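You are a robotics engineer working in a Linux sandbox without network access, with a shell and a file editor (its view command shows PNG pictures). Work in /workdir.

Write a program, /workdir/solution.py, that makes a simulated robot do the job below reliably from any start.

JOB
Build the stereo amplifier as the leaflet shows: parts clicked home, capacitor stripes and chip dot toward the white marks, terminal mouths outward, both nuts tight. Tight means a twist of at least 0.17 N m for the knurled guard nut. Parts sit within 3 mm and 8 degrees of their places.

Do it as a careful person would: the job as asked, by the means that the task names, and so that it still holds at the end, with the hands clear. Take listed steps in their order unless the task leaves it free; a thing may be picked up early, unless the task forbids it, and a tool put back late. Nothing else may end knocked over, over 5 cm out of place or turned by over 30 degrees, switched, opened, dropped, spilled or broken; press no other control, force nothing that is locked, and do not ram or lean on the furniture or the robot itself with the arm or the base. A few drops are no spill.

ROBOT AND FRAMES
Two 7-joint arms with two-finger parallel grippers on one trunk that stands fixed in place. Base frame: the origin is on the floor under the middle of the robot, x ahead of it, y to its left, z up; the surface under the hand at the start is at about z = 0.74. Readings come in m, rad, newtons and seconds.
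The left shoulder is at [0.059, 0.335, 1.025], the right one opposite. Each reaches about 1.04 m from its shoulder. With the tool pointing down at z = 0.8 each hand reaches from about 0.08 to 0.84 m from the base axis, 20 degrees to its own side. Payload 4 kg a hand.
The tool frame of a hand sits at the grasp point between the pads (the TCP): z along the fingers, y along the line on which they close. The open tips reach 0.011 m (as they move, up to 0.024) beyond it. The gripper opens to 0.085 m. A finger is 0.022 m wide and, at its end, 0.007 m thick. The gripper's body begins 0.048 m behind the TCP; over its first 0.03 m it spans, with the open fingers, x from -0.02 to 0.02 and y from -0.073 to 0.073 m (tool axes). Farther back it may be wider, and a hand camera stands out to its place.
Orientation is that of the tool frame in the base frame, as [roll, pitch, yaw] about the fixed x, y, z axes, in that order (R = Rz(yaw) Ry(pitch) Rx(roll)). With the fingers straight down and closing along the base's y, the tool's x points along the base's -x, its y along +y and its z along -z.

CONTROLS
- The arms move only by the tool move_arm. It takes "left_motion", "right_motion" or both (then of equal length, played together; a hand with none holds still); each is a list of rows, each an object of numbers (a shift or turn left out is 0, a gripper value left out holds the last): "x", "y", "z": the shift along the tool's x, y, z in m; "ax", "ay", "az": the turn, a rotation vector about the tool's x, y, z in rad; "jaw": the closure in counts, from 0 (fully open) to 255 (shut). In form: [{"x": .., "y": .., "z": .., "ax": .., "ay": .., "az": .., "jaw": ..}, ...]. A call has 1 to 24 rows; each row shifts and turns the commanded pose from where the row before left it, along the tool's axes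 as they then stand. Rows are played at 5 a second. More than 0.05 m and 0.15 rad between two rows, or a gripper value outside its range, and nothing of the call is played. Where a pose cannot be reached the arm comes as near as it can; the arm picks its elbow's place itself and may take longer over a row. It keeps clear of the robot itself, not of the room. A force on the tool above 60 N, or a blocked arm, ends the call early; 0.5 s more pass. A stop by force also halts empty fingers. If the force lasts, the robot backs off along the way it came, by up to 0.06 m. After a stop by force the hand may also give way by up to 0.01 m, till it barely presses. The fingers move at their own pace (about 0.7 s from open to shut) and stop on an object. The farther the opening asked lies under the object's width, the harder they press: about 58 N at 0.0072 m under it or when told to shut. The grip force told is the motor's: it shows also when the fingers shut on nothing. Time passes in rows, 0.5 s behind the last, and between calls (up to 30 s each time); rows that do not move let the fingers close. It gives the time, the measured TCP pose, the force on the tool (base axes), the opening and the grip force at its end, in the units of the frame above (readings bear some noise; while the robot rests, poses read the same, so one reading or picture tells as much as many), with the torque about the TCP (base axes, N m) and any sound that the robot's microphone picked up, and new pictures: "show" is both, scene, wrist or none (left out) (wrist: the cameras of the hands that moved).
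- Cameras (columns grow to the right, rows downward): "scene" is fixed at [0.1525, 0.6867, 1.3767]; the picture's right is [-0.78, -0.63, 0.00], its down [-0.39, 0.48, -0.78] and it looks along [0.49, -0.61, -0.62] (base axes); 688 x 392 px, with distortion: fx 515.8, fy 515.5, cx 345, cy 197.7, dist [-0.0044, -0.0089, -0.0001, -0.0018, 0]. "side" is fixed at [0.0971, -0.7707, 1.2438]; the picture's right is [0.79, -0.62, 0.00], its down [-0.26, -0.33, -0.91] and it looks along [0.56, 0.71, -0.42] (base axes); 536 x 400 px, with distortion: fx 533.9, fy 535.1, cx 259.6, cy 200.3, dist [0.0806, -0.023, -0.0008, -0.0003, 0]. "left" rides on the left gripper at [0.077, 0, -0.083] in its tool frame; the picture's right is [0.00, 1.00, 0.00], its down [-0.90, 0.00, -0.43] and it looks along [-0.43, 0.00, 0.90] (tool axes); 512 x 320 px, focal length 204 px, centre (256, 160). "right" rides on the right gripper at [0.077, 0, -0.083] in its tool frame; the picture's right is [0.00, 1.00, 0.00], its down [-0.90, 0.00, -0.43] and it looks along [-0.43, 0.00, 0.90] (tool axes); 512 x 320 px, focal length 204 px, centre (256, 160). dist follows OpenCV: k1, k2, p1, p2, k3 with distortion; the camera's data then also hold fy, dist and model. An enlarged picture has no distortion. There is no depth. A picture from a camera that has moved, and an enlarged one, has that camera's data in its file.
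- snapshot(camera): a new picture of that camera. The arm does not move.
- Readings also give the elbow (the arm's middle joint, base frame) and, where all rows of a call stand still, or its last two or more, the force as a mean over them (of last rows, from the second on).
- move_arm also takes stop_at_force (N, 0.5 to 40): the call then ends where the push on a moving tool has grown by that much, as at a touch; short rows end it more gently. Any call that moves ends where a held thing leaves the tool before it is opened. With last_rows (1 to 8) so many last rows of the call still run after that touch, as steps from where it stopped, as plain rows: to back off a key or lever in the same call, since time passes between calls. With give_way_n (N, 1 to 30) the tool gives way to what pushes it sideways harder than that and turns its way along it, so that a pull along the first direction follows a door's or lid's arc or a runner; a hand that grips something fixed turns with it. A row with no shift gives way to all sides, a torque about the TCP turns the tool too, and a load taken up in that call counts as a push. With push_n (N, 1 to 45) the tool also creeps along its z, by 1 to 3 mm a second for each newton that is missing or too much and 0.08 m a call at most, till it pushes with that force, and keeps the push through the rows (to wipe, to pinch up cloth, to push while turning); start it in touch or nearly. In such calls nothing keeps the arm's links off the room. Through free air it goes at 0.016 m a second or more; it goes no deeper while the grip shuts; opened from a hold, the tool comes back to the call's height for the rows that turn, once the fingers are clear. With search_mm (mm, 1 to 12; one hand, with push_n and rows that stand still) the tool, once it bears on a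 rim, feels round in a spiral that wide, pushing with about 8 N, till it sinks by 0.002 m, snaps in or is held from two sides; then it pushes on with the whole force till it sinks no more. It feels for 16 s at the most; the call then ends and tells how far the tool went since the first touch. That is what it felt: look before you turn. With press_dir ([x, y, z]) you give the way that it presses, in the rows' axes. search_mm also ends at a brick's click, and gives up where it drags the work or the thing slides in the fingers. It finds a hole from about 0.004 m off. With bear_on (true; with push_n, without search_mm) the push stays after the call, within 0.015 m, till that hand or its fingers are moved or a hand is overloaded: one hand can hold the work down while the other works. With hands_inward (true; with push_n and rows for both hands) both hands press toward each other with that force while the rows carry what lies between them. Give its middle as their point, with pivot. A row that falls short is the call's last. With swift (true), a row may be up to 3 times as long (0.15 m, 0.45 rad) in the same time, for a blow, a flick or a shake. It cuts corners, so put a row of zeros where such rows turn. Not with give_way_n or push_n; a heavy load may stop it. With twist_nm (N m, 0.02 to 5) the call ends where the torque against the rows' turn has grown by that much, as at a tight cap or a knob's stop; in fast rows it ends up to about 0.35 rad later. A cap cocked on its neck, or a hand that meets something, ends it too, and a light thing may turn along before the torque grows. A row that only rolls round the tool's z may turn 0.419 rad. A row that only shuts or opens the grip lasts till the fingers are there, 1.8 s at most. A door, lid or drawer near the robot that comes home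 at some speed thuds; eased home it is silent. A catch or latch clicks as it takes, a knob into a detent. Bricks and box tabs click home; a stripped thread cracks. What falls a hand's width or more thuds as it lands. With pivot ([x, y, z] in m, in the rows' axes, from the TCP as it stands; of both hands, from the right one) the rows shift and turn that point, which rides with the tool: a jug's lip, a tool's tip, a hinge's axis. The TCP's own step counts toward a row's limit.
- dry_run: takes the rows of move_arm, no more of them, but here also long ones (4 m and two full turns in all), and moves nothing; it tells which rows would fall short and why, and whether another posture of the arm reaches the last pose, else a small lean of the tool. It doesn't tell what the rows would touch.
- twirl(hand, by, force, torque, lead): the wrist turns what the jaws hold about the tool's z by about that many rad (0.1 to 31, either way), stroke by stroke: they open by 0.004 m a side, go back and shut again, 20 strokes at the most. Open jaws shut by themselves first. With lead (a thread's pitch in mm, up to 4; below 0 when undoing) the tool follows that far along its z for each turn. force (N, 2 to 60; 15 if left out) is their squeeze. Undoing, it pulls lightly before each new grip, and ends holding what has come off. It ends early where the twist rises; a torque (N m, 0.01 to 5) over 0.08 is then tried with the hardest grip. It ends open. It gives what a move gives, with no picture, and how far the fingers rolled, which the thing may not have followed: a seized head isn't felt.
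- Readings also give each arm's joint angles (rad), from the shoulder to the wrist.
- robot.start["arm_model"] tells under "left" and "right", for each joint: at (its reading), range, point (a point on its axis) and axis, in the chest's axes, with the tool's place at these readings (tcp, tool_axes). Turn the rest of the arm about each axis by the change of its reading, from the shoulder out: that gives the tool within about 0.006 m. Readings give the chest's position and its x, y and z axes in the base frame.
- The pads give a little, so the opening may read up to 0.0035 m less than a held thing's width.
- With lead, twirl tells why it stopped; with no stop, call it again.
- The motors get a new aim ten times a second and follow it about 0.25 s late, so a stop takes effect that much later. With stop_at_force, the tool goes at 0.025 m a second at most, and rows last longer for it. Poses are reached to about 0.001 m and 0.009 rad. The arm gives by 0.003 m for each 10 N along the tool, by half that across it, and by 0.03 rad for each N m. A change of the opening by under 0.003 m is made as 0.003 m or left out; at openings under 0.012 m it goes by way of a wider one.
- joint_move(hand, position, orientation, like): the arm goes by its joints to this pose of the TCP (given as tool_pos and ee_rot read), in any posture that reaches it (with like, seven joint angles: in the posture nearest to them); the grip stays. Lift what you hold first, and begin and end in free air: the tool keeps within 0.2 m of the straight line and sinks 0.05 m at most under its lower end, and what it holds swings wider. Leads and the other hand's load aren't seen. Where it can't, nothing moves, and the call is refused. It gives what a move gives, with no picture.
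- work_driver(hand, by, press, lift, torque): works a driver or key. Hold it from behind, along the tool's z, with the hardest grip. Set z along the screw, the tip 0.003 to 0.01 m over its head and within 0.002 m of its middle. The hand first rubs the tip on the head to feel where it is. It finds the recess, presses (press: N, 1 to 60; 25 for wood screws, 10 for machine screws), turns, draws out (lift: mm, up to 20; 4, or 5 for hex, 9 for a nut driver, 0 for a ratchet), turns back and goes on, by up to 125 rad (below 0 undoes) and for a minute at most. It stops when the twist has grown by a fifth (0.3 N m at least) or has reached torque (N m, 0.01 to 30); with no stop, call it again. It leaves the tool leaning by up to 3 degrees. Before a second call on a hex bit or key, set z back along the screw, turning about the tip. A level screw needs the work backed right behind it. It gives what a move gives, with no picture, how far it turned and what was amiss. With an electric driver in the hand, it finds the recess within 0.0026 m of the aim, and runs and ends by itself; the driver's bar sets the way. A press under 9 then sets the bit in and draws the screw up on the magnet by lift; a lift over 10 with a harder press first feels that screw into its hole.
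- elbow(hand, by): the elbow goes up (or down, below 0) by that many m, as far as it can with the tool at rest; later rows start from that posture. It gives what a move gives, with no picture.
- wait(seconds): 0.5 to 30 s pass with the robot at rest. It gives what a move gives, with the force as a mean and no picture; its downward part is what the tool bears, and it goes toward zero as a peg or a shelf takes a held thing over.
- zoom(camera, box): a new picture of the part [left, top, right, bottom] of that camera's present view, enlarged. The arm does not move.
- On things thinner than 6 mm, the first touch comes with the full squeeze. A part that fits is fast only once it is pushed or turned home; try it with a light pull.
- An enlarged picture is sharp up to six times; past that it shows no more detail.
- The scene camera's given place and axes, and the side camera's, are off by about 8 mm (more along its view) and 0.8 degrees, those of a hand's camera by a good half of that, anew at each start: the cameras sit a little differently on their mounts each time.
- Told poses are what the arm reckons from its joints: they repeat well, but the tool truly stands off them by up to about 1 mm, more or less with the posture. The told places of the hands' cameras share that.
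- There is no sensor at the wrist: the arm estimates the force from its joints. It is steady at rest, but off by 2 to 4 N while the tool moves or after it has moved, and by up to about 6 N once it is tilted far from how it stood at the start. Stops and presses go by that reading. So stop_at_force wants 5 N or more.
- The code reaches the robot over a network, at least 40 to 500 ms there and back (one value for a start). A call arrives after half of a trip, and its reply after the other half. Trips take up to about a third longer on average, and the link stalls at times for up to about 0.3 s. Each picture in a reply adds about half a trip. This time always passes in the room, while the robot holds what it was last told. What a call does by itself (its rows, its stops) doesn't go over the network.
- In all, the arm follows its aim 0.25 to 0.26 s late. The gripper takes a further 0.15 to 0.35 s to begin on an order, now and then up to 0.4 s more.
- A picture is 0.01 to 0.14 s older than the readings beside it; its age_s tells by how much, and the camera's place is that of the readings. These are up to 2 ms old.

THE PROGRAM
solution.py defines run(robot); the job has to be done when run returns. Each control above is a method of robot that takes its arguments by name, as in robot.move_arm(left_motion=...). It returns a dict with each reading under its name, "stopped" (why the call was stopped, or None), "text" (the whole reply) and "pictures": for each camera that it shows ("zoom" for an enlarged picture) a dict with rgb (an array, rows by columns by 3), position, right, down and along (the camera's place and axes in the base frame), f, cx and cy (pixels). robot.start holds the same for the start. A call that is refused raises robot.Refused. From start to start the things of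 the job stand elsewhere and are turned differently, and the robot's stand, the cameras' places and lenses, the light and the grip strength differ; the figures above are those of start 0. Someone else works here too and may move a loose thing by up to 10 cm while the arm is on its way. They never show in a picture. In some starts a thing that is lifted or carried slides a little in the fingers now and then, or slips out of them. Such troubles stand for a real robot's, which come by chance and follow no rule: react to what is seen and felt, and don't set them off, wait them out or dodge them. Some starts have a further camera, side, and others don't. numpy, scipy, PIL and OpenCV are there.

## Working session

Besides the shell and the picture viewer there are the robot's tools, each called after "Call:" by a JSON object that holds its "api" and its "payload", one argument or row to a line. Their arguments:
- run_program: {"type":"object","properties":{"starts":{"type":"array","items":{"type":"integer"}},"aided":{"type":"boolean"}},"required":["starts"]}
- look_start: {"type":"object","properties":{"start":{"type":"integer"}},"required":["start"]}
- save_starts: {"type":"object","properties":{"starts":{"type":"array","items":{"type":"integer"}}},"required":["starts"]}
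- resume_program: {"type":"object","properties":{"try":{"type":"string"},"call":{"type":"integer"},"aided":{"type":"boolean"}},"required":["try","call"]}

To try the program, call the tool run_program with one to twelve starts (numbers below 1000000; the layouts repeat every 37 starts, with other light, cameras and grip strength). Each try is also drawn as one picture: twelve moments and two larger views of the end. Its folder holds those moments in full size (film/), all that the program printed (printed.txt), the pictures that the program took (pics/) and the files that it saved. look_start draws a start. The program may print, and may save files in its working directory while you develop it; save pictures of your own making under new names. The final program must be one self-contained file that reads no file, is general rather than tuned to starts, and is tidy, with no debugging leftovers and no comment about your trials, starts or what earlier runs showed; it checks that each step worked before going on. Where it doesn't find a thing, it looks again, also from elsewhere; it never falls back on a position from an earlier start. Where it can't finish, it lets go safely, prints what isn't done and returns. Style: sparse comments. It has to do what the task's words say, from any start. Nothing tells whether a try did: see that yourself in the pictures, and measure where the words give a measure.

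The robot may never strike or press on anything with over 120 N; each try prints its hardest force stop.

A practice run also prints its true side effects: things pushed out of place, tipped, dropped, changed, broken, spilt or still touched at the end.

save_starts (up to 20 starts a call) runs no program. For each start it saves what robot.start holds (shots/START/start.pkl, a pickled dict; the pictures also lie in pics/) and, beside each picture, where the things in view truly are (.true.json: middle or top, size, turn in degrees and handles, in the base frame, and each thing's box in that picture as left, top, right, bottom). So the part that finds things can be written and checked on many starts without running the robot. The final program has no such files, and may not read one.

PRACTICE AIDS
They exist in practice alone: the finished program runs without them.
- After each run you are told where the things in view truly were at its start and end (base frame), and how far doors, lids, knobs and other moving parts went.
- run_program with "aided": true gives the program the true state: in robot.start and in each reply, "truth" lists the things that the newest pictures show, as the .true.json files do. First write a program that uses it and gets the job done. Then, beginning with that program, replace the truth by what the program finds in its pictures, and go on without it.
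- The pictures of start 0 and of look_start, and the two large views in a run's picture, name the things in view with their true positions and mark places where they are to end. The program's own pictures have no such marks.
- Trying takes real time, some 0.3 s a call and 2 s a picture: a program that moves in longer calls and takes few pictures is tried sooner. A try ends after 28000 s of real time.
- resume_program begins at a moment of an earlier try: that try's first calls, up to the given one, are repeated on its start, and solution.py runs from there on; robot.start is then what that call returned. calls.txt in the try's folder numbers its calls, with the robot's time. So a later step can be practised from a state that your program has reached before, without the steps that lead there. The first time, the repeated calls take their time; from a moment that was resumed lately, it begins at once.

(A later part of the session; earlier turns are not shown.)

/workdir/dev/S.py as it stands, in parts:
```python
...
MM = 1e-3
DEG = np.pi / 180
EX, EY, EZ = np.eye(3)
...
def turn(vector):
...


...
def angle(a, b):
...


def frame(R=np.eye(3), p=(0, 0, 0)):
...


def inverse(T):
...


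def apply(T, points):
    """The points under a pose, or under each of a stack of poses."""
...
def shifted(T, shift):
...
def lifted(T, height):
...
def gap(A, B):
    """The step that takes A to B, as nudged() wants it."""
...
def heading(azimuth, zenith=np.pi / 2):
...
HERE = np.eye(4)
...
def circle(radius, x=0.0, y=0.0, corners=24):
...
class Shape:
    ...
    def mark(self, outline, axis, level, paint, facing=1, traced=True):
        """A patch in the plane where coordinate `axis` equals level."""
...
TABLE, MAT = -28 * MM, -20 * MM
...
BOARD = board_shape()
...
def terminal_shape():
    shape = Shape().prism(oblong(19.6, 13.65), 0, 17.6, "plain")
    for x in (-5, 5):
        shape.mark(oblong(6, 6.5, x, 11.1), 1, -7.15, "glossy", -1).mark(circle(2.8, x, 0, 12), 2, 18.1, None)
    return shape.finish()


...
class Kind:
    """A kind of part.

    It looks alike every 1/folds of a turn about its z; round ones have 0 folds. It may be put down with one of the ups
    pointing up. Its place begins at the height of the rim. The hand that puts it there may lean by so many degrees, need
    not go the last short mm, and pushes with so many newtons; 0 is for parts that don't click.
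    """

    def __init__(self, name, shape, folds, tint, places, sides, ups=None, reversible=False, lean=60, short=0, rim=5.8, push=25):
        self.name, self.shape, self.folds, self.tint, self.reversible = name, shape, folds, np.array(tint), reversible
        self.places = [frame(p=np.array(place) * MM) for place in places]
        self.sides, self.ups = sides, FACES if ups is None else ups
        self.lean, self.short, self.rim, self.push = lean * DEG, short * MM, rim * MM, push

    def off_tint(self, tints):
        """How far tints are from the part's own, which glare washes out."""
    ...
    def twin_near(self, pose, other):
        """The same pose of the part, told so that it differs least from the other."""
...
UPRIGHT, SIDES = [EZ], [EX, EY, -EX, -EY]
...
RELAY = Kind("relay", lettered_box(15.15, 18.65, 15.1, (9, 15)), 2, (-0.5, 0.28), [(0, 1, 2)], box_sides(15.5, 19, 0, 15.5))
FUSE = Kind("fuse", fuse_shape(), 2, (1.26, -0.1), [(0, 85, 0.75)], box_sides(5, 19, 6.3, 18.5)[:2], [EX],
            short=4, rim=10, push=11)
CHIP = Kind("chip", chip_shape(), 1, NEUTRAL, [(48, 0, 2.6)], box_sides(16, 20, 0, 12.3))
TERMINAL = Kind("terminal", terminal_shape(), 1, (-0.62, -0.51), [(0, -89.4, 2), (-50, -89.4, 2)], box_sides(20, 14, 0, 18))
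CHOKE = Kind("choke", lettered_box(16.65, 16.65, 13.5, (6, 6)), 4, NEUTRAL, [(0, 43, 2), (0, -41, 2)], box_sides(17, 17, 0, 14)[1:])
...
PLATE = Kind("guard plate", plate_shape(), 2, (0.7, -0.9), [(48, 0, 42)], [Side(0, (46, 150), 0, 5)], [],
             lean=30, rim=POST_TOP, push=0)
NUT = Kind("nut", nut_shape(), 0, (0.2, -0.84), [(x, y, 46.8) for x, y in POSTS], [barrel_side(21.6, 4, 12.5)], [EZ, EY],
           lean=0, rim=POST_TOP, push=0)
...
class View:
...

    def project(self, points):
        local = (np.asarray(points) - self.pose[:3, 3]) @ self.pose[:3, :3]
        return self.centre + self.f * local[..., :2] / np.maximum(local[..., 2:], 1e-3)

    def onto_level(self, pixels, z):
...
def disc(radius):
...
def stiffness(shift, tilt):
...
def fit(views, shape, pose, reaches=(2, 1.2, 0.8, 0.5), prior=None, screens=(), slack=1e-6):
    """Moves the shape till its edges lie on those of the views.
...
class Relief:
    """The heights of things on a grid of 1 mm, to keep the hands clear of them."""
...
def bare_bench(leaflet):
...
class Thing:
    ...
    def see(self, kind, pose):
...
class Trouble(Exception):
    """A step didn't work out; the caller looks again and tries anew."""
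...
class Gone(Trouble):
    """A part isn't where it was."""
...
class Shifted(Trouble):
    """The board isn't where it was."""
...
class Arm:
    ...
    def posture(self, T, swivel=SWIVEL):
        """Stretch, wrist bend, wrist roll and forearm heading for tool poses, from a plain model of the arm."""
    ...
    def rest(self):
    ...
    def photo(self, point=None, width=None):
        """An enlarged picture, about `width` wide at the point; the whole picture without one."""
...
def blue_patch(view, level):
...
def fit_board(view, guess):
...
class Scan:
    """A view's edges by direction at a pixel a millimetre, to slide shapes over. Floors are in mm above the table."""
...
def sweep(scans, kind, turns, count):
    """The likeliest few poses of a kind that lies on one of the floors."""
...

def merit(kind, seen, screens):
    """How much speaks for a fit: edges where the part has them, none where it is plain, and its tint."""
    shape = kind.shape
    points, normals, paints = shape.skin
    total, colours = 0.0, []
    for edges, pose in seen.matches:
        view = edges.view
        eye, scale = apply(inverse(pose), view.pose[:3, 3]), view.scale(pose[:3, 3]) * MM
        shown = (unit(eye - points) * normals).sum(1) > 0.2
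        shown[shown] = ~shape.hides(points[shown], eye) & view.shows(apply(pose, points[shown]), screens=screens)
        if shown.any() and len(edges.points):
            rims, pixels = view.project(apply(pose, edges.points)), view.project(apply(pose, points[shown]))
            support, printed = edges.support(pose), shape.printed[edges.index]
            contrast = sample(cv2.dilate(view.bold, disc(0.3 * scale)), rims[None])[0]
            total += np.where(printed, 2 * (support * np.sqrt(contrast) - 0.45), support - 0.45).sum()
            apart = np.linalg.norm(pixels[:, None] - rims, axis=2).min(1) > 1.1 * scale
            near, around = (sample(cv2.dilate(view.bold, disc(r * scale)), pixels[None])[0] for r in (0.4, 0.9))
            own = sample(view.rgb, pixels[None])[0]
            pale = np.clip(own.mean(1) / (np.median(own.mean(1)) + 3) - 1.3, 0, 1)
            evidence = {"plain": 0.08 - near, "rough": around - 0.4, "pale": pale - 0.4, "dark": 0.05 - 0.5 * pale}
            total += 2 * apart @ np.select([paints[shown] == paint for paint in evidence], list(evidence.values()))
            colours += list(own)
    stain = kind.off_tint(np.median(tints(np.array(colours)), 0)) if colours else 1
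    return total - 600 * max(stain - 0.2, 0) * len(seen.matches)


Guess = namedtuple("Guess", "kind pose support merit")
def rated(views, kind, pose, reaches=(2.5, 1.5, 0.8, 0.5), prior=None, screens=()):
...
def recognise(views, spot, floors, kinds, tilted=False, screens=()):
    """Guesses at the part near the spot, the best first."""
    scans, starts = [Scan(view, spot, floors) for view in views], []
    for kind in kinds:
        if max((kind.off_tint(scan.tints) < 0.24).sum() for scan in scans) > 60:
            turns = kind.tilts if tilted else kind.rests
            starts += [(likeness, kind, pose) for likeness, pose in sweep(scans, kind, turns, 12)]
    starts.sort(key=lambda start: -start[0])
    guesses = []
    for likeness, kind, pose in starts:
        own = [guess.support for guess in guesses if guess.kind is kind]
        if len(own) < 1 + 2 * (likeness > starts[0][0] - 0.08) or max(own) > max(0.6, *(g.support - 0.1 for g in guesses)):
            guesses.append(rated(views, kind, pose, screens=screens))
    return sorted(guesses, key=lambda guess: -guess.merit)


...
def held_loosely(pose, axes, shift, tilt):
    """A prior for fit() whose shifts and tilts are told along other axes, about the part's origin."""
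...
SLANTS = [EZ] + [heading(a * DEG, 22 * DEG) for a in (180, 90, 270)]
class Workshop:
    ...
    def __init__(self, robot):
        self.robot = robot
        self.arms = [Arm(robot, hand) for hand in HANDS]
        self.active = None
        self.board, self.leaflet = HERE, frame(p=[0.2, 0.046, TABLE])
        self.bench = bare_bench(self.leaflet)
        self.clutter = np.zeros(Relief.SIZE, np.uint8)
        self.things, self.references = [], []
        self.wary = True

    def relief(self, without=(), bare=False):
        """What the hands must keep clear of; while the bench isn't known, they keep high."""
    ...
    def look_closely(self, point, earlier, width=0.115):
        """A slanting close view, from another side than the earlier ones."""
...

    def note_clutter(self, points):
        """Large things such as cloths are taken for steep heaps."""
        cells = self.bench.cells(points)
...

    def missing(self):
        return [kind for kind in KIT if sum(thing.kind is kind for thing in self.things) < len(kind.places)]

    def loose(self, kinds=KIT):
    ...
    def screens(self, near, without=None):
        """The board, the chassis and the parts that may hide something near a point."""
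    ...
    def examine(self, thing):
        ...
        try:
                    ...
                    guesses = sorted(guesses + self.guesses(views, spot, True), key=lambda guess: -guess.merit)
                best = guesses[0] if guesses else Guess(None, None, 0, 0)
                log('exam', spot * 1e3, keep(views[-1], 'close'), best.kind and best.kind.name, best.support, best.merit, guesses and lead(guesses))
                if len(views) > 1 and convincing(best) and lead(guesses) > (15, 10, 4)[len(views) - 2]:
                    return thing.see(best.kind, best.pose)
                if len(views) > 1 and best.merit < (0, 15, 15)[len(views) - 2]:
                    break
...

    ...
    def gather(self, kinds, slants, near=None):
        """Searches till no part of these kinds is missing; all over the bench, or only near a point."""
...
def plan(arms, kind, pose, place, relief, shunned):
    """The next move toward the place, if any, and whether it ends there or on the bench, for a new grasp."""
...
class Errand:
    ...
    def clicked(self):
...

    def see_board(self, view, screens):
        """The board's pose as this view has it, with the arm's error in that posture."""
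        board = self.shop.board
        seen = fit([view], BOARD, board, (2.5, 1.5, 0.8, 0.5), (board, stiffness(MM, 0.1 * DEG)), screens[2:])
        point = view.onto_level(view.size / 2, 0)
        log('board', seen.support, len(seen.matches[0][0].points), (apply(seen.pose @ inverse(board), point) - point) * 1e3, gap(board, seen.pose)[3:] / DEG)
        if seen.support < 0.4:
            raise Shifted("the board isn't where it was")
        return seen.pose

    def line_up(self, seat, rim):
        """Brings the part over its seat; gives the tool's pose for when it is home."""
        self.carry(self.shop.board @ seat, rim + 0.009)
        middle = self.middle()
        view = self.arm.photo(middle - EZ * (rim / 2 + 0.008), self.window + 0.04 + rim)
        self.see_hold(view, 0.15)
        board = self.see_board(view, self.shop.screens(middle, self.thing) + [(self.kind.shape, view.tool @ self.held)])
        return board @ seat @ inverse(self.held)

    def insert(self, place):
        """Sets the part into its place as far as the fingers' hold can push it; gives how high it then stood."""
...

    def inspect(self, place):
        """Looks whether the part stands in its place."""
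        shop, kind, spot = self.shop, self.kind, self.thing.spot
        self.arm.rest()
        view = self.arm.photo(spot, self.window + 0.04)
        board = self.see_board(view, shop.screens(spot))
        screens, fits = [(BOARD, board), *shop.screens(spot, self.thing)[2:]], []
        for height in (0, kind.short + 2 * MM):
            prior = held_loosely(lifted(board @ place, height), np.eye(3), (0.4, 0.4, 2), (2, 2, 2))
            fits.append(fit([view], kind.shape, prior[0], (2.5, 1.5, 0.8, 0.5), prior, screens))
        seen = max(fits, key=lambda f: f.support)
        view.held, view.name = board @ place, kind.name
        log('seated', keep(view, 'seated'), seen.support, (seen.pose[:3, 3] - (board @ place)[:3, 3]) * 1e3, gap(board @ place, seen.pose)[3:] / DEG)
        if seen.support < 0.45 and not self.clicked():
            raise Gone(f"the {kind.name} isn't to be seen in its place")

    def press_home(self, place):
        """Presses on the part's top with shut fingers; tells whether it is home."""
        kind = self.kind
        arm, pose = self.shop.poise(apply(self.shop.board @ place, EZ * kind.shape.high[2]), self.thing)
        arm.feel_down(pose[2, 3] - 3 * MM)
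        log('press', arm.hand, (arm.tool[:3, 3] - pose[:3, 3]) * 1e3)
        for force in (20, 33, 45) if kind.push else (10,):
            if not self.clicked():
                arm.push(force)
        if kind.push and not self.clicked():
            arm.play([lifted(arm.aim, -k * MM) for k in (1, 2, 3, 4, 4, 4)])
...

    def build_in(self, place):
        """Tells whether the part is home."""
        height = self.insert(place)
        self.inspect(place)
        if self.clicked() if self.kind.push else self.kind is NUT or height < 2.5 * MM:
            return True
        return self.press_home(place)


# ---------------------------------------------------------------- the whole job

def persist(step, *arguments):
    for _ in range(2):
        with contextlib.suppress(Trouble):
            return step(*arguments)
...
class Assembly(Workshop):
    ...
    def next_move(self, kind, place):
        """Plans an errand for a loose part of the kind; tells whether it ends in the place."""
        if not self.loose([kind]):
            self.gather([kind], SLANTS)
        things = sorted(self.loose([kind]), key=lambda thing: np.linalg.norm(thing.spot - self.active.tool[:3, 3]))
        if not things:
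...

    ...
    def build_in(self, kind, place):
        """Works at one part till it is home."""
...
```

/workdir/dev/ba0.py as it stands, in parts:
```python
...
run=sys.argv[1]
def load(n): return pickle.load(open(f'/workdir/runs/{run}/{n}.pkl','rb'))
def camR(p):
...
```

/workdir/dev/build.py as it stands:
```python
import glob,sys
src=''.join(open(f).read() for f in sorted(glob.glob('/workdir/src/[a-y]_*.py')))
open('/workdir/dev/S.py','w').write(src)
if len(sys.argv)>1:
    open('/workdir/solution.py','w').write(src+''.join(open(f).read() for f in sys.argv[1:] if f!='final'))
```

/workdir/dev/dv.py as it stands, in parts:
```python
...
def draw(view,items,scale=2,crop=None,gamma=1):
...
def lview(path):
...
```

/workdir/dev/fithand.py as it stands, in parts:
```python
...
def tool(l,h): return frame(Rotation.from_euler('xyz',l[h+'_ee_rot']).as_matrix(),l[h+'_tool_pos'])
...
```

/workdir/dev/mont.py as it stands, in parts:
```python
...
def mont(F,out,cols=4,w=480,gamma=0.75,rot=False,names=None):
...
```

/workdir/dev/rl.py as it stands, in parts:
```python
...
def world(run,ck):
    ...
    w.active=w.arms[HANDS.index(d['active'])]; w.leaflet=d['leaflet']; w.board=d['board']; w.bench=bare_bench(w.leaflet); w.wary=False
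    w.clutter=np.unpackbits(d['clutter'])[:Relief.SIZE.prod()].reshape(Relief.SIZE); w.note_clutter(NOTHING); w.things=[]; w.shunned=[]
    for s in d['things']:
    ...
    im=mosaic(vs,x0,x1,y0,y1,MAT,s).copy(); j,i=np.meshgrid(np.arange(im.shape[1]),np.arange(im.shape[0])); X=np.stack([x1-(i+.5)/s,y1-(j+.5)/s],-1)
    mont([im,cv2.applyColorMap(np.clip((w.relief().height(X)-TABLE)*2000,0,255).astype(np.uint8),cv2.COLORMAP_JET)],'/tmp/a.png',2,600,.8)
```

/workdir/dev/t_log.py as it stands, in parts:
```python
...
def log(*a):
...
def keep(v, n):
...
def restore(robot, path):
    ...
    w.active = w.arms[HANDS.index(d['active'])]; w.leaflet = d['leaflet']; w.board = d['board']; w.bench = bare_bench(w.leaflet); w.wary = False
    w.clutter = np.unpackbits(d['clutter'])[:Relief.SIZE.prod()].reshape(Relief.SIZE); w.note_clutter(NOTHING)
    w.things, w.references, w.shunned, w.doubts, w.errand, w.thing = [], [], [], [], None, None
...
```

```bash
cd /workdir; python3 - <<'E'
def sub(p,*pairs):
    s=open(p).read()
    for a,b in pairs:
        assert s.count(a)==1,(p,a,s.count(a))
        s=s.replace(a,b)
    open(p,'w').write(s)
def span(p,a,b,new):
    s=open(p).read(); i=s.index(a); j=s.index(b,i); open(p,'w').write(s[:i]+new+s[j:])
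open('/workdir/dev/ed.py','w').write('''def sub(p,*pairs):
    p='/workdir/src/'+p; s=open(p).read()
    for a,b in pairs:
        assert s.count(a)==1,(p,a,s.count(a))
        s=s.replace(a,b)
    open(p,'w').write(s)
def span(p,a,b,new):
    p='/workdir/src/'+p; s=open(p).read(); i=s.index(a); j=s.index(b,i); open(p,'w').write(s[:i]+new+s[j:])
''')
sub('src/b_shapes.py',("mark(circle(2.8, x, 0, 12), 2, 18.1, None)","mark(circle(2.55, x, 1.4, 12), 2, 18.07, None)"),
 ("short=0, rim=5.8, push=25):","short=0, rim=5.8, push=25,\n                 wobble=6):"),
 ("        self.lean, self.short, self.rim, self.push = lean * DEG, short * MM, rim * MM, push","        self.lean, self.short, self.rim, self.push, self.wobble = lean * DEG, short * MM, rim * MM, push, wobble * DEG"),
 ("short=4, rim=10, push=11)","short=4, rim=10, push=11, wobble=20)"),
 ("and pushes with so many newtons; 0 is for parts that don't click.\n","and pushes with so many newtons; 0 is for parts that don't click. Till it is home it may\n    tip by wobble degrees.\n"))
sub('src/c_fit.py',("    def project(self, points):",'''    def correct(self, move):
        self.pose, self.screens = move @ self.pose, [(shape, move @ pose) for shape, pose in self.screens]

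    def project(self, points):'''))
sub('src/g_recognise.py',("    return total - 600 * max(stain - 0.2, 0) * len(seen.matches)","    return total - 600 * max(stain - leeway(apply(seen.pose, shape.hull)[:, 2].min()), 0) * len(seen.matches)"),
 ("def merit(kind, seen, screens):",'''def leeway(level):
    """How far off a part's tint may be; the board casts its blue on what lies on it."""
    return 0.55 if level > -5 * MM else 0.2


def merit(kind, seen, screens):'''),
 ("(kind.off_tint(scan.tints) < 0.24).sum()","(kind.off_tint(scan.tints) < leeway(TABLE + max(floors) * MM) + 0.04).sum()"))
open('src/g_recognise.py','a').write('''

def fit_in_place(views, kind, seat, screens):
    """A part in or on its socket: level or tipped, in it or on its rim."""
    starts = [lifted(seat, height) for height in (0, kind.short + 2 * MM)]
    for way in (EX, EY, -EX, -EY):
        starts += [seat @ frame(turn(np.cross(way, EZ) * tilt * DEG), (2.2 * way + 3.6 * EZ) * MM) for tilt in (0, 13)]
    fits = [fit(views, kind.shape, start, (2.5, 1.5, 0.8, 0.5), held_loosely(start, np.eye(3), (1, 1, 2), (4, 4, 3)), screens)
            for start in starts]
    return fits[np.argmax([seen.support + 0.05 * (k < 2) for k, seen in enumerate(fits)])]
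''')
span('src/j_assembly.py',"    def see_board(","    def line_up(",'''    def see_board(self, view, screens):
        """The board's pose as this view has it, with the arm's error in that posture."""
        board, best = self.shop.board, None
        ring = [view.pose[:3, :3] @ heading(a * DEG) for a in range(0, 360, 60)]
        for shift in [0 * EZ] + [way * far * MM for far in (2.5, 5) for way in ring]:
            start = shifted(board, shift)
            seen = fit([view], BOARD, start, (2.5, 1.5, 0.8, 0.5), (start, stiffness(MM, 0.1 * DEG)), screens[2:])
            best = seen if best is None or seen.support > best.support + 0.01 else best
            if best.support > 0.72:
                break
        point = view.onto_level(view.size / 2, 0)
        log('board', best.support, len(best.matches[0][0].points), (apply(best.pose @ inverse(board), point) - point) * 1e3, gap(board, best.pose)[3:] / DEG, np.linalg.norm(shift) * 1e3)
        if best.support < 0.5:
            raise Shifted("the board isn't where it was")
        return best.pose

''')
span('src/j_assembly.py',"    def inspect(","    def press_home(",'''    def inspect(self, place):
        """Looks whether the part stands in its place, from a second side if in doubt; gives how high it stands."""
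        shop, kind, seat = self.shop, self.kind, self.shop.board @ place
        spot, window, views = apply(seat, kind.shape.middle), self.window + 0.04, []
        while len(views) < 2:
            if views or shop.active.opening < 5 * MM:
                views.append(shop.look_closely(spot, views, window))
            else:
                shop.active.rest()
                views.append(shop.active.photo(spot, window))
            views[-1].correct(shop.board @ inverse(self.see_board(views[-1], shop.screens(spot))))
            seen = fit_in_place(views, kind, seat, shop.screens(spot, self.thing))
            aside, tilt = np.linalg.norm((seen.pose - seat)[:2, 3]), angle(seen.pose[:3, 2], EZ)
            straight = aside < 1.5 * MM + 0.004 * tilt and tilt < kind.wobble
            views[-1].held, views[-1].name = seen.pose, kind.name
            log('seated', keep(views[-1], 'seated'), seen.support, (seen.pose - seat)[:3, 3] * 1e3, gap(seat, seen.pose)[3:] / DEG, straight)
            if straight and seen.support > 0.7:
                break
        if seen.support < 0.42:
            raise Gone(f"the {kind.name} isn't to be seen in its place")
        if not straight and seen.support > 0.55:
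            self.thing.see(kind, seen.pose)
            raise Trouble(f"the {kind.name} sits askew")
        return (seen.pose - seat)[2, 3]

''')
span('src/j_assembly.py',"    def build_in(self, place):","# -----",'''    def build_in(self, place):
        """Tells whether the part is home."""
        height = self.insert(place)
        if self.clicked() or self.kind is NUT:
            return True
        self.inspect(place)
        if not self.kind.push and height < 2.5 * MM or self.press_home(place):
            return True
        height = self.inspect(place)
        self.thing.see(self.kind, lifted(self.shop.board @ place, height))
        return False


''')
sub('src/j_assembly.py',('''        if not self.loose([kind]):
            self.gather([kind], SLANTS)
''','''        self.gather([kind], SLANTS)
'''))
sub('src/h_workshop.py',("Guess(None, None, 0, 0)","Guess(None, None, 0, -1)"),
("""                    return thing.see(best.kind, best.pose)
""","""                    self.note_clutter(apply(best.pose, best.kind.shape.hull), False)
                    return thing.see(best.kind, best.pose)
"""),
("        self.bench = bare_bench(self.leaflet)\n        self.clutter = np.zeros(Relief.SIZE, np.uint8)\n","        self.bench = bare_bench(self.leaflet)\n        self.clutter, self.cleared = np.zeros((2, *Relief.SIZE), np.uint8)\n"))
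span('src/h_workshop.py',"    def note_clutter(","    def missing(",'''    def note_clutter(self, points, there=True):
        """Large things such as cloths are taken for steep heaps. Where a part has been recognised there is none."""
        cells = self.bench.cells(points)
        if there:
            self.clutter[cells[:, 0], cells[:, 1]] = 1
            self.clutter = cv2.morphologyEx(self.clutter, cv2.MORPH_CLOSE, np.ones((9, 9)))
        else:
            self.cleared |= cv2.dilate(cv2.fillConvexPoly(0 * self.cleared, cv2.convexHull(cells[:, ::-1].copy()), 1), disc(13))
        if there or (self.clutter & self.cleared).any():
            self.clutter &= 1 - self.cleared
            depth = cv2.distanceTransform(self.clutter, cv2.DIST_L2, 3) * MM
            heap = np.where(depth > 0, TABLE + np.minimum(0.025 + 2 * depth, 0.115), TABLE)
            self.bench = Relief(np.maximum(bare_bench(self.leaflet).heights, heap).astype(np.float32))

''')
E
cd dev; sed -i 's/w.clutter = np.unpackbits/w.cleared = np.zeros(Relief.SIZE, np.uint8); w.clutter = np.unpackbits/' t_log.py; sed -i 's/w.clutter=np.unpackbits/w.cleared=np.zeros(Relief.SIZE,np.uint8); w.clutter=np.unpackbits/' rl.py
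python3 build.py t_log.py t_exp.py; python3 lint.py
cat > q.py <<'E'
from rl import *
import time
w=world('015_start12','p6'); t=w.loose([CHOKE])[0]; w.note_clutter(apply(t.pose,CHOKE.shape.hull),False)
m,last=plan(w.arms,CHOKE,t.true_pose,CHOKE.places[1],w.relief([t]),[]); print(m and (m.cost,angle((m.start@m.hold)[:3,2],-EZ)/DEG),last)
class E(Errand):
    def __init__(s,w): s.shop=w
import S; S.log=print
for run,ck,n,kind in (('015_start20','p3','hand_010',TERMINAL),('015_start20','p3','seated_004',TERMINAL),('015_start20','p3','hand_012',TERMINAL),('015_start20','p3','hand_018',TERMINAL),('015_start7','p1','seated_002',FUSE),('015_start18','p1','seated_002',FUSE),('015_start20','p1','seated_002',FUSE),('015_start12','p1','seated_002',FUSE)):
    w=world(run,ck); v=lview(f'/workdir/runs/{run}/{n}.pkl'); seat=kind.places[0]; spot=apply(seat,kind.shape.middle); t0=time.time()
    pose=v.tool@v.held if 'hand' in n else seat
    try: b=E(w).see_board(v,w.screens(spot)+[(kind.shape,pose)])
    except Trouble: continue
    if 'seated' in n:
        v.correct(inverse(b)); s=fit_in_place([v],kind,seat,w.screens(spot)); print('   ',n,round(s.support,2),gap(seat,s.pose)/np.repeat([MM,DEG],3),round(time.time()-t0,1))
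E
python3 q.py
```

```text
unused globals ['_calls', 'restore', 'run']
unused methods []
unused attrs []
long lines [932, 1012, 1524, 1549, 1601, 1670, 1707, 1915, 1947, 1970, 2009, 2091, 2185, 2277, 2278, 2283, 2285, 2288, 2293, 2294] lines 2316
(np.float64(2.4474770347007064), 9.99999999999994) True
board 0.808967588254316 554 [-3.  2. -1.] [ 0.2 -0.1  0.1] 2.5000000000000018
board 0.7910331689439295 248 [-2.5  1.9 -1.3] [ 0.1 -0.   0.2] 2.500000000000002
    seated_004 0.56 [-2.2  2.6 12.1 25.7  8.7  1.9] 0.3
board 0.7423451502047994 863 [-4.1  2.2  0.3] [-0.3  0.1  0.1] 5.0000000000000036
board 0.6998178294103584 882 [-4.3  2.   0.4] [-0.3  0.1  0.1] 5.000000000000004
board 0.8686212665331653 629 [-1.  -1.2 -0.2] [-0.  -0.1 -0. ] 0.0
    seated_002 0.59 [  0.1  -0.7   3.  -12.    0.2  -0.2] 0.2
board 0.8810086269484962 673 [ 0.6 -0.4  1. ] [0.1 0.2 0.1] 0.0
    seated_002 0.54 [ -0.4  -0.9   3.9 -15.7  -0.1   3.5] 0.2
board 0.8702475058492849 671 [0.3 1.2 1.8] [-0.2  0.3  0. ] 0.0
    seated_002 0.77 [ 0.6 -0.1  4.6 12.7  4.5 -2.3] 0.2
board 0.8673652072833551 642 [-0.2  0.5  0.2] [-0.   0.1  0. ] 0.0
    seated_002 0.85 [  0.5   0.2   5.1 -12.5  -2.1   4.6] 0.2
```

```bash
cd /workdir; grep -h mount runs/015*/log.txt | sed -E 's/ +/ /g' | cut -c1-260; cd dev; cat > q.py <<'E'
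from rl import *
import time
class E(Errand):
    def __init__(s,w): s.shop=w
import S; S.log=lambda *a:0
T=[]
for run,ck,n,kind in (('015_start20','p3','seated_004',TERMINAL),('015_start7','p1','seated_002',FUSE),('015_start18','p1','seated_002',FUSE)):
    w=world(run,ck); v=lview(f'/workdir/runs/{run}/{n}.pkl'); seat=kind.places[0]; spot=apply(seat,kind.shape.middle); t0=time.time()
    b=E(w).see_board(v,w.screens(spot)+[(kind.shape,seat)]); v.correct(inverse(b))
    starts=[lifted(seat,h) for h in (0,kind.short+2*MM)]
    for way in (EX,EY,-EX,-EY): starts+=[seat@frame(turn(np.cross(way,EZ)*tilt*DEG),(2.2*way+3.6*EZ)*MM) for tilt in (0,13)]
    for sg in ((1,1,2),(.5,.5,.3)):
        F=[fit([v],kind.shape,s,(2.5,1.5,.8,.5),held_loosely(s,np.eye(3),sg,(4,4,3) if sg[0]==1 else (1,1,1.5)),w.screens(spot)) for s in starts]
        s=max(F,key=lambda f:f.support); print(n,np.array([f.support*100 for f in F]).round(),gap(seat,s.pose)/np.repeat([MM,DEG],3))
        T.append(cv2.resize(draw(v,[(kind.shape,s.pose)],2,(spot,.03),.8),(300,300)))
mont(T,'/tmp/a.png',6,250,1)
E
python3 q.py
```

```text
[31] mount 0.97 [-0.5 -2.2 -0.1 0.9 0.4 0.3] board [-1.8 3.7 -0.4 0.1 -0. -0.1] [-0.7 0.9 0. -0.4 0.1 0.4 -0.5 0.3 0.5 0.2 -0.5 0.4 0.2 -0.9 -0.6 0.9 -1.2 -0.3 1.5 -0.4 0. 0. 1.8 -0.6 -1.1 -0.4 -0. -0.1 0.9 -0.1 -0.2 -0.7]
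[61] mount 0.97 [ 5.6 5.1 -0.2 0.4 -0.3 0.2] board [-3. 3.9 -1.3 0.1 -0. 0.3] [ 0.3 -0. -0.3 0.7 -1.5 0.3 0.7 0.4 0. -0.3 0.3 0. -0.1 -0.6 0.3 -0.9 -0.8 0.3 -1.2 0.1 0.1 1.8 4.2 -0.7 0.5 -0.1 -0. 0.1 -0. -0.4 -0.2 -0.6]
[29] mount 0.97 [ 0.5 3. 3.1 0.5 0.1 -0.3] board [-4. 2.5 -1.1 0. 0.1 -0.1] [ 0.6 -0.2 -0. -0.2 1.3 0.3 0.7 -0.1 -0. 1.2 0.6 0.3 -0.4 0.5 -0.3 -0.4 -1. -0.2 -1.1 -0.2 0.4 0. 0. -0.4 1. -0.1 -0. -0.1 0.4 -0. 0.8 -0.3]
[61] mount 0.96 [ 0.1 -4.4 -5.6 0.4 0.1 -0.5] board [-2.6 1.9 -1.2 -0. 0. 0.1] [-1.1 0.2 0.4 -0.6 0.3 0.1 -0.7 -0.1 0.1 0.3 -0.7 0. 0.8 0.7 -0.5 -1.2 -0.2 0.2 1. -0.8 -0.1 1.5 1.7 -0.3 -1.3 -0.4 0. 0.1 0.1 -0.1 0.4 0.2]
[45] mount 0.93 [-1.1 2.5 -2.7 0.8 0. -0. ] board [ 2. 0.1 -0.9 0.1 -0. -0.1] [ 0.1 0.1 -0.1 0. 0.4 0.3 -0. 0.3 0.3 0.5 -0.3 0.1 0. -0.4 -0.5 0.1 -0.7 -0. -0.1 0.1 0.2 0.2 0.2 -0.4 -0.1 -0.1 -0. -0.2 0.6 0.1 -0.4 -1.1]
[80] mount 0.97 [ 1.7 3.5 4.8 0.3 0.3 -0.3] board [ 1. 0.3 -0.7 -0.2 -0.2 0.5] [ 0.9 2.8 2.3 0. -4.6 0.9 1.7 1.2 -0.4 -0.1 0.7 -0.3 -0.7 -1.9 -0.6 -0.7 -0.3 0.1 -3.1 -1.5 -0.1 -0.1 -0.2 -0.6 0.6 -0. -0.1 0.1 0.2 -0.4 -1.8 1.3]
[29] mount 0.95 [-2. 1.1 5.1 -0.1 0.7 0.1] board [-4.3 0.3 -1. 0. -0.1 0. ] [-0.1 -0.2 0.2 0.2 0.7 0.3 -0. -0.3 0.2 1.2 -0.3 0.2 0.5 0.1 -1.7 0. -1.7 -0.5 -0.3 0.4 0.5 -1.2 0.1 -0. 0.1 0.4 -0. -0.3 0. -0.1 -0.6 -0.2]
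[58] mount 0.98 [-2.8 -4.5 0.6 0.5 0.1 -0.6] board [-3.6 0.5 -0.4 -0. 0. -0. ] [-0.4 0.3 0.1 0.1 0.1 0. -0.6 0.2 0.3 0.4 -0.8 -0. 0.3 -0.2 -0.1 -1.6 -0.2 0.1 0.7 -0.3 -0.3 0.4 4.5 -0.1 -0.2 -0. 0. 0.2 0. 0. 0.3 0. ]
seated_004 [31. 34. 42. 37. 24. 56. 34. 51. 41. 34.] [-2.2  2.6 12.1 25.7  8.7  1.9]
seated_004 [27. 33. 35. 27. 25. 33. 33. 27. 52. 30.] [ 0.3 -3.9  3.6 -2.1 -1.7 -0.7]
seated_002 [40. 45. 51. 43. 57. 34. 34. 52. 27. 59.] [  0.1  -0.7   3.  -12.    0.2  -0.2]
seated_002 [18. 41. 37. 40. 49. 29. 47. 54. 35. 65.] [  0.4  -0.5   4.3 -12.5   0.8  -0. ]
seated_002 [26. 42. 22. 41. 35. 19. 37. 25. 23. 54.] [ -0.4  -0.9   3.9 -15.7  -0.1   3.5]
seated_002 [18. 30. 22. 17. 33. 16. 20. 24. 13. 48.] [  0.   -0.8   3.6 -15.3  -0.    0.9]
```

View /tmp/a.png

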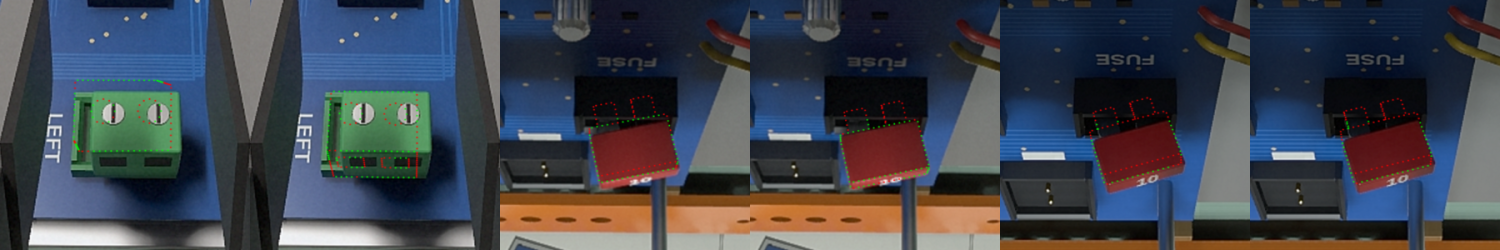

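```bash
cd /workdir; grep -h " cal " runs/015*/log.txt | awk '{printf "%s ",$5} NR%8==0{print ""}'; cd dev; cat > q.py <<'E'
from rl import *
T=[]
run='015_start20'
for k in range(4):
    v=lview(f'/workdir/runs/{run}/cal_right_{k}_001.pkl'); s=fit_board(v,blue_patch(v,0)[0]); s2=fit([v],BOARD,s.pose,(1,.6,.5,.4,.4,.4))
    print(round(s.support,2),gap(HERE,s.pose)/np.repeat([MM,DEG/10],3),round(s2.support,2),gap(HERE,s2.pose)/np.repeat([MM,DEG/10],3),v.pose[:3,3]*1e3)
    T.append(draw(v,[(BOARD,s.pose)],2,None,.8))
mont(T,'/tmp/a.png',2,800,1)
E
python3 q.py
```

```text
0.81 0.80 0.82 0.87 0.80 0.79 0.79 0.82 
0.84 0.85 0.84 0.87 0.80 0.79 0.82 0.86 
0.78 0.77 0.81 0.85 0.87 0.82 0.84 0.86 
0.77 0.74 0.76 0.83 0.84 0.85 0.83 0.84 
0.87 [ 0.9  1.6  0.3 -0.9 -6.2  3.7] 0.87 [ 0.9  1.6  0.3 -0.9 -6.2  3.7] [-55.7  32.  260.7]
0.82 [ 2.4  1.1 -0.8 -1.3 -2.4  2.2] 0.82 [ 2.4  1.1 -0.8 -1.4 -2.4  2.2] [-74.7 -34.2 255.6]
0.84 [ 0.8 -1.1 -1.  -3.4 -2.9  2.7] 0.84 [ 0.8 -1.1 -0.9 -3.5 -2.9  2.7] [  1.1  72.  255.8]
0.86 [-1.  -0.5 -0.7 -2.1 -1.1  1.9] 0.86 [-1.  -0.5 -0.7 -2.1 -1.1  1.9] [ 72.   -3.4 255.8]
```

View /tmp/a.png

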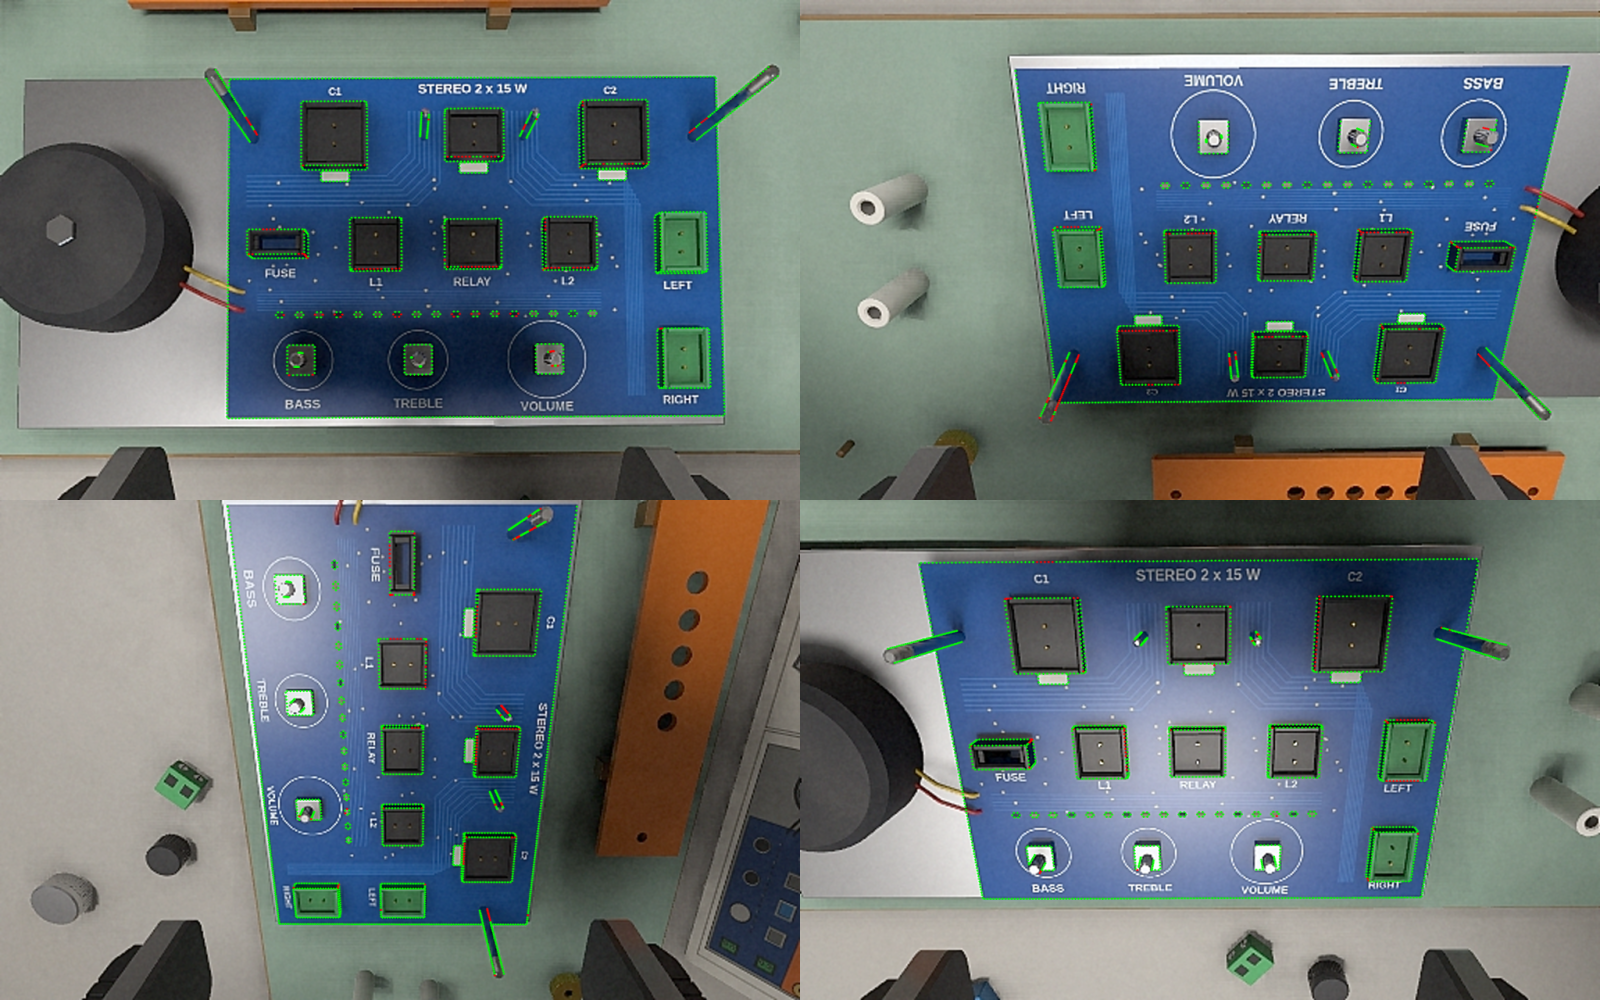

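```bash
cd /workdir/dev; python3 - <<'E'
from ed import *
p='/workdir/src/g_recognise.py'; s=open(p).read(); s=s[:s.index("def fit_in_place")]+'''def guess_in_place(views, kind, seat, screens):
    """A part at its seat, level or tipped. Two views are also swept for poses farther off."""
    starts = [lifted(seat, height) for height in (0, kind.short + 2 * MM)]
    starts += [seat @ frame(turn(np.cross(way, EZ) * 13 * DEG), (way + 3.6 * EZ) * MM) for way in SIDES]
    if len(views) > 1 and kind is not PLATE:
        floors = round((seat[2, 3] - TABLE) / MM) + np.arange(0, 6 + kind.short / MM, 2, int)
        scans = [Scan(view, seat[:3, 3], floors) for view in views]
        starts += [pose for turns in (kind.rests, kind.tilts) for _, pose in sweep(scans, kind, turns, 8)]
    guesses = [rated(views, kind, start, prior=held_loosely(start, np.eye(3), (1, 1, 0.6), 2), screens=screens) for start in starts]
    best = guesses[np.argmax([guess.merit + 6 * (k < 2) + 6 * (k < 6) for k, guess in enumerate(guesses)])]
    return best._replace(pose=kind.twin_near(best.pose, seat))
'''
open(p,'w').write(s)
sub('j_assembly.py',("seen = fit_in_place(","seen = guess_in_place("),("angle(seen.pose[:3, 2], EZ)","np.linalg.norm(gap(seat, seen.pose)[3:])"),
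("'seated'), seen.support,","'seated'), seen.support, seen.merit,"),("if straight and seen.support > 0.7:","if straight and seen.support > 0.68:"))
E
python3 build.py t_log.py t_exp.py; cat > q.py <<'E'
from rl import *
import time
class E(Errand):
    def __init__(s,w): s.shop=w
import S; S.log=lambda *a:0
C=[('015_start20','p3',('close_037','close_038'),TERMINAL),('015_start20','p3',('seated_004',),TERMINAL),('015_start20','p3',('sight_006','close_038'),TERMINAL),('015_start7','p1',('seated_002',),FUSE),('015_start7','p1',('seated_002','close_036'),FUSE),('015_start7','p1',('seated_002','close_037'),FUSE),('015_start7','p1',('seated_002','close_035'),FUSE),('015_start18','p1',('seated_002',),FUSE),('015_start20','p1',('seated_002',),FUSE),('015_start7','p0',('seated_001',),RELAY),('015_start12','p2',('seated_003',),CHIP),('015_start12','p3',('seated_004',),TERMINAL)]
for run,ck,N,kind in C:
    w=world(run,ck); vs=[lview(f'/workdir/runs/{run}/{n}.pkl') for n in N]; seat=kind.places[0]; spot=apply(seat,kind.shape.middle); t0=time.time()
    for v in vs: v.correct(inverse(E(w).see_board(v,w.screens(spot)+[(kind.shape,seat)])))
    s=guess_in_place(vs,kind,seat,w.screens(spot)); print(N,round(s.support,2),round(s.merit),gap(seat,s.pose)/np.repeat([MM,DEG],3),round(time.time()-t0,1))
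E
python3 q.py
```

```text
('close_037', 'close_038') 0.89 75 [  2.9   0.3   2.2  -0.2 -12.6  -0.8] 1.5
('seated_004',) 0.39 -26 [-0.2  0.5  3.6 13.4 -0.2  0.1] 0.3
('sight_006', 'close_038') 0.86 62 [  2.3   0.5   3.4  -0.5 -12.4  -0.9] 1.3
('seated_002',) 0.59 20 [  0.2  -0.4   4.1 -12.1   1.3  -0.5] 0.1
('seated_002', 'close_036') 0.85 34 [  0.3  -0.3   4.3 -12.1   1.6  -0.8] 1.0
('seated_002', 'close_037') 0.74 30 [  0.5  -0.5   4.4 -12.3  -0.1   0.1] 0.9
('seated_002', 'close_035') 0.83 36 [  0.2  -0.4   4.6 -12.6   0.9   0.1] 0.9
('seated_002',) 0.65 29 [  0.3  -0.3   5.  -15.7   2.4   1. ] 0.1
('seated_002',) 0.74 33 [-0.5 -0.5  5.8 10.1  2.4 -4.7] 0.1
('seated_001',) 0.92 69 [  1.5   0.    4.6  -1.3 -10.5  -0.5] 0.5
('seated_003',) 0.83 68 [-0.  -0.1  0.4 -0.4 -0.2  0.5] 0.1
('seated_004',) 0.82 73 [ 0.   0.1  1.5 -0.4 -0.  -0.1] 0.1
```

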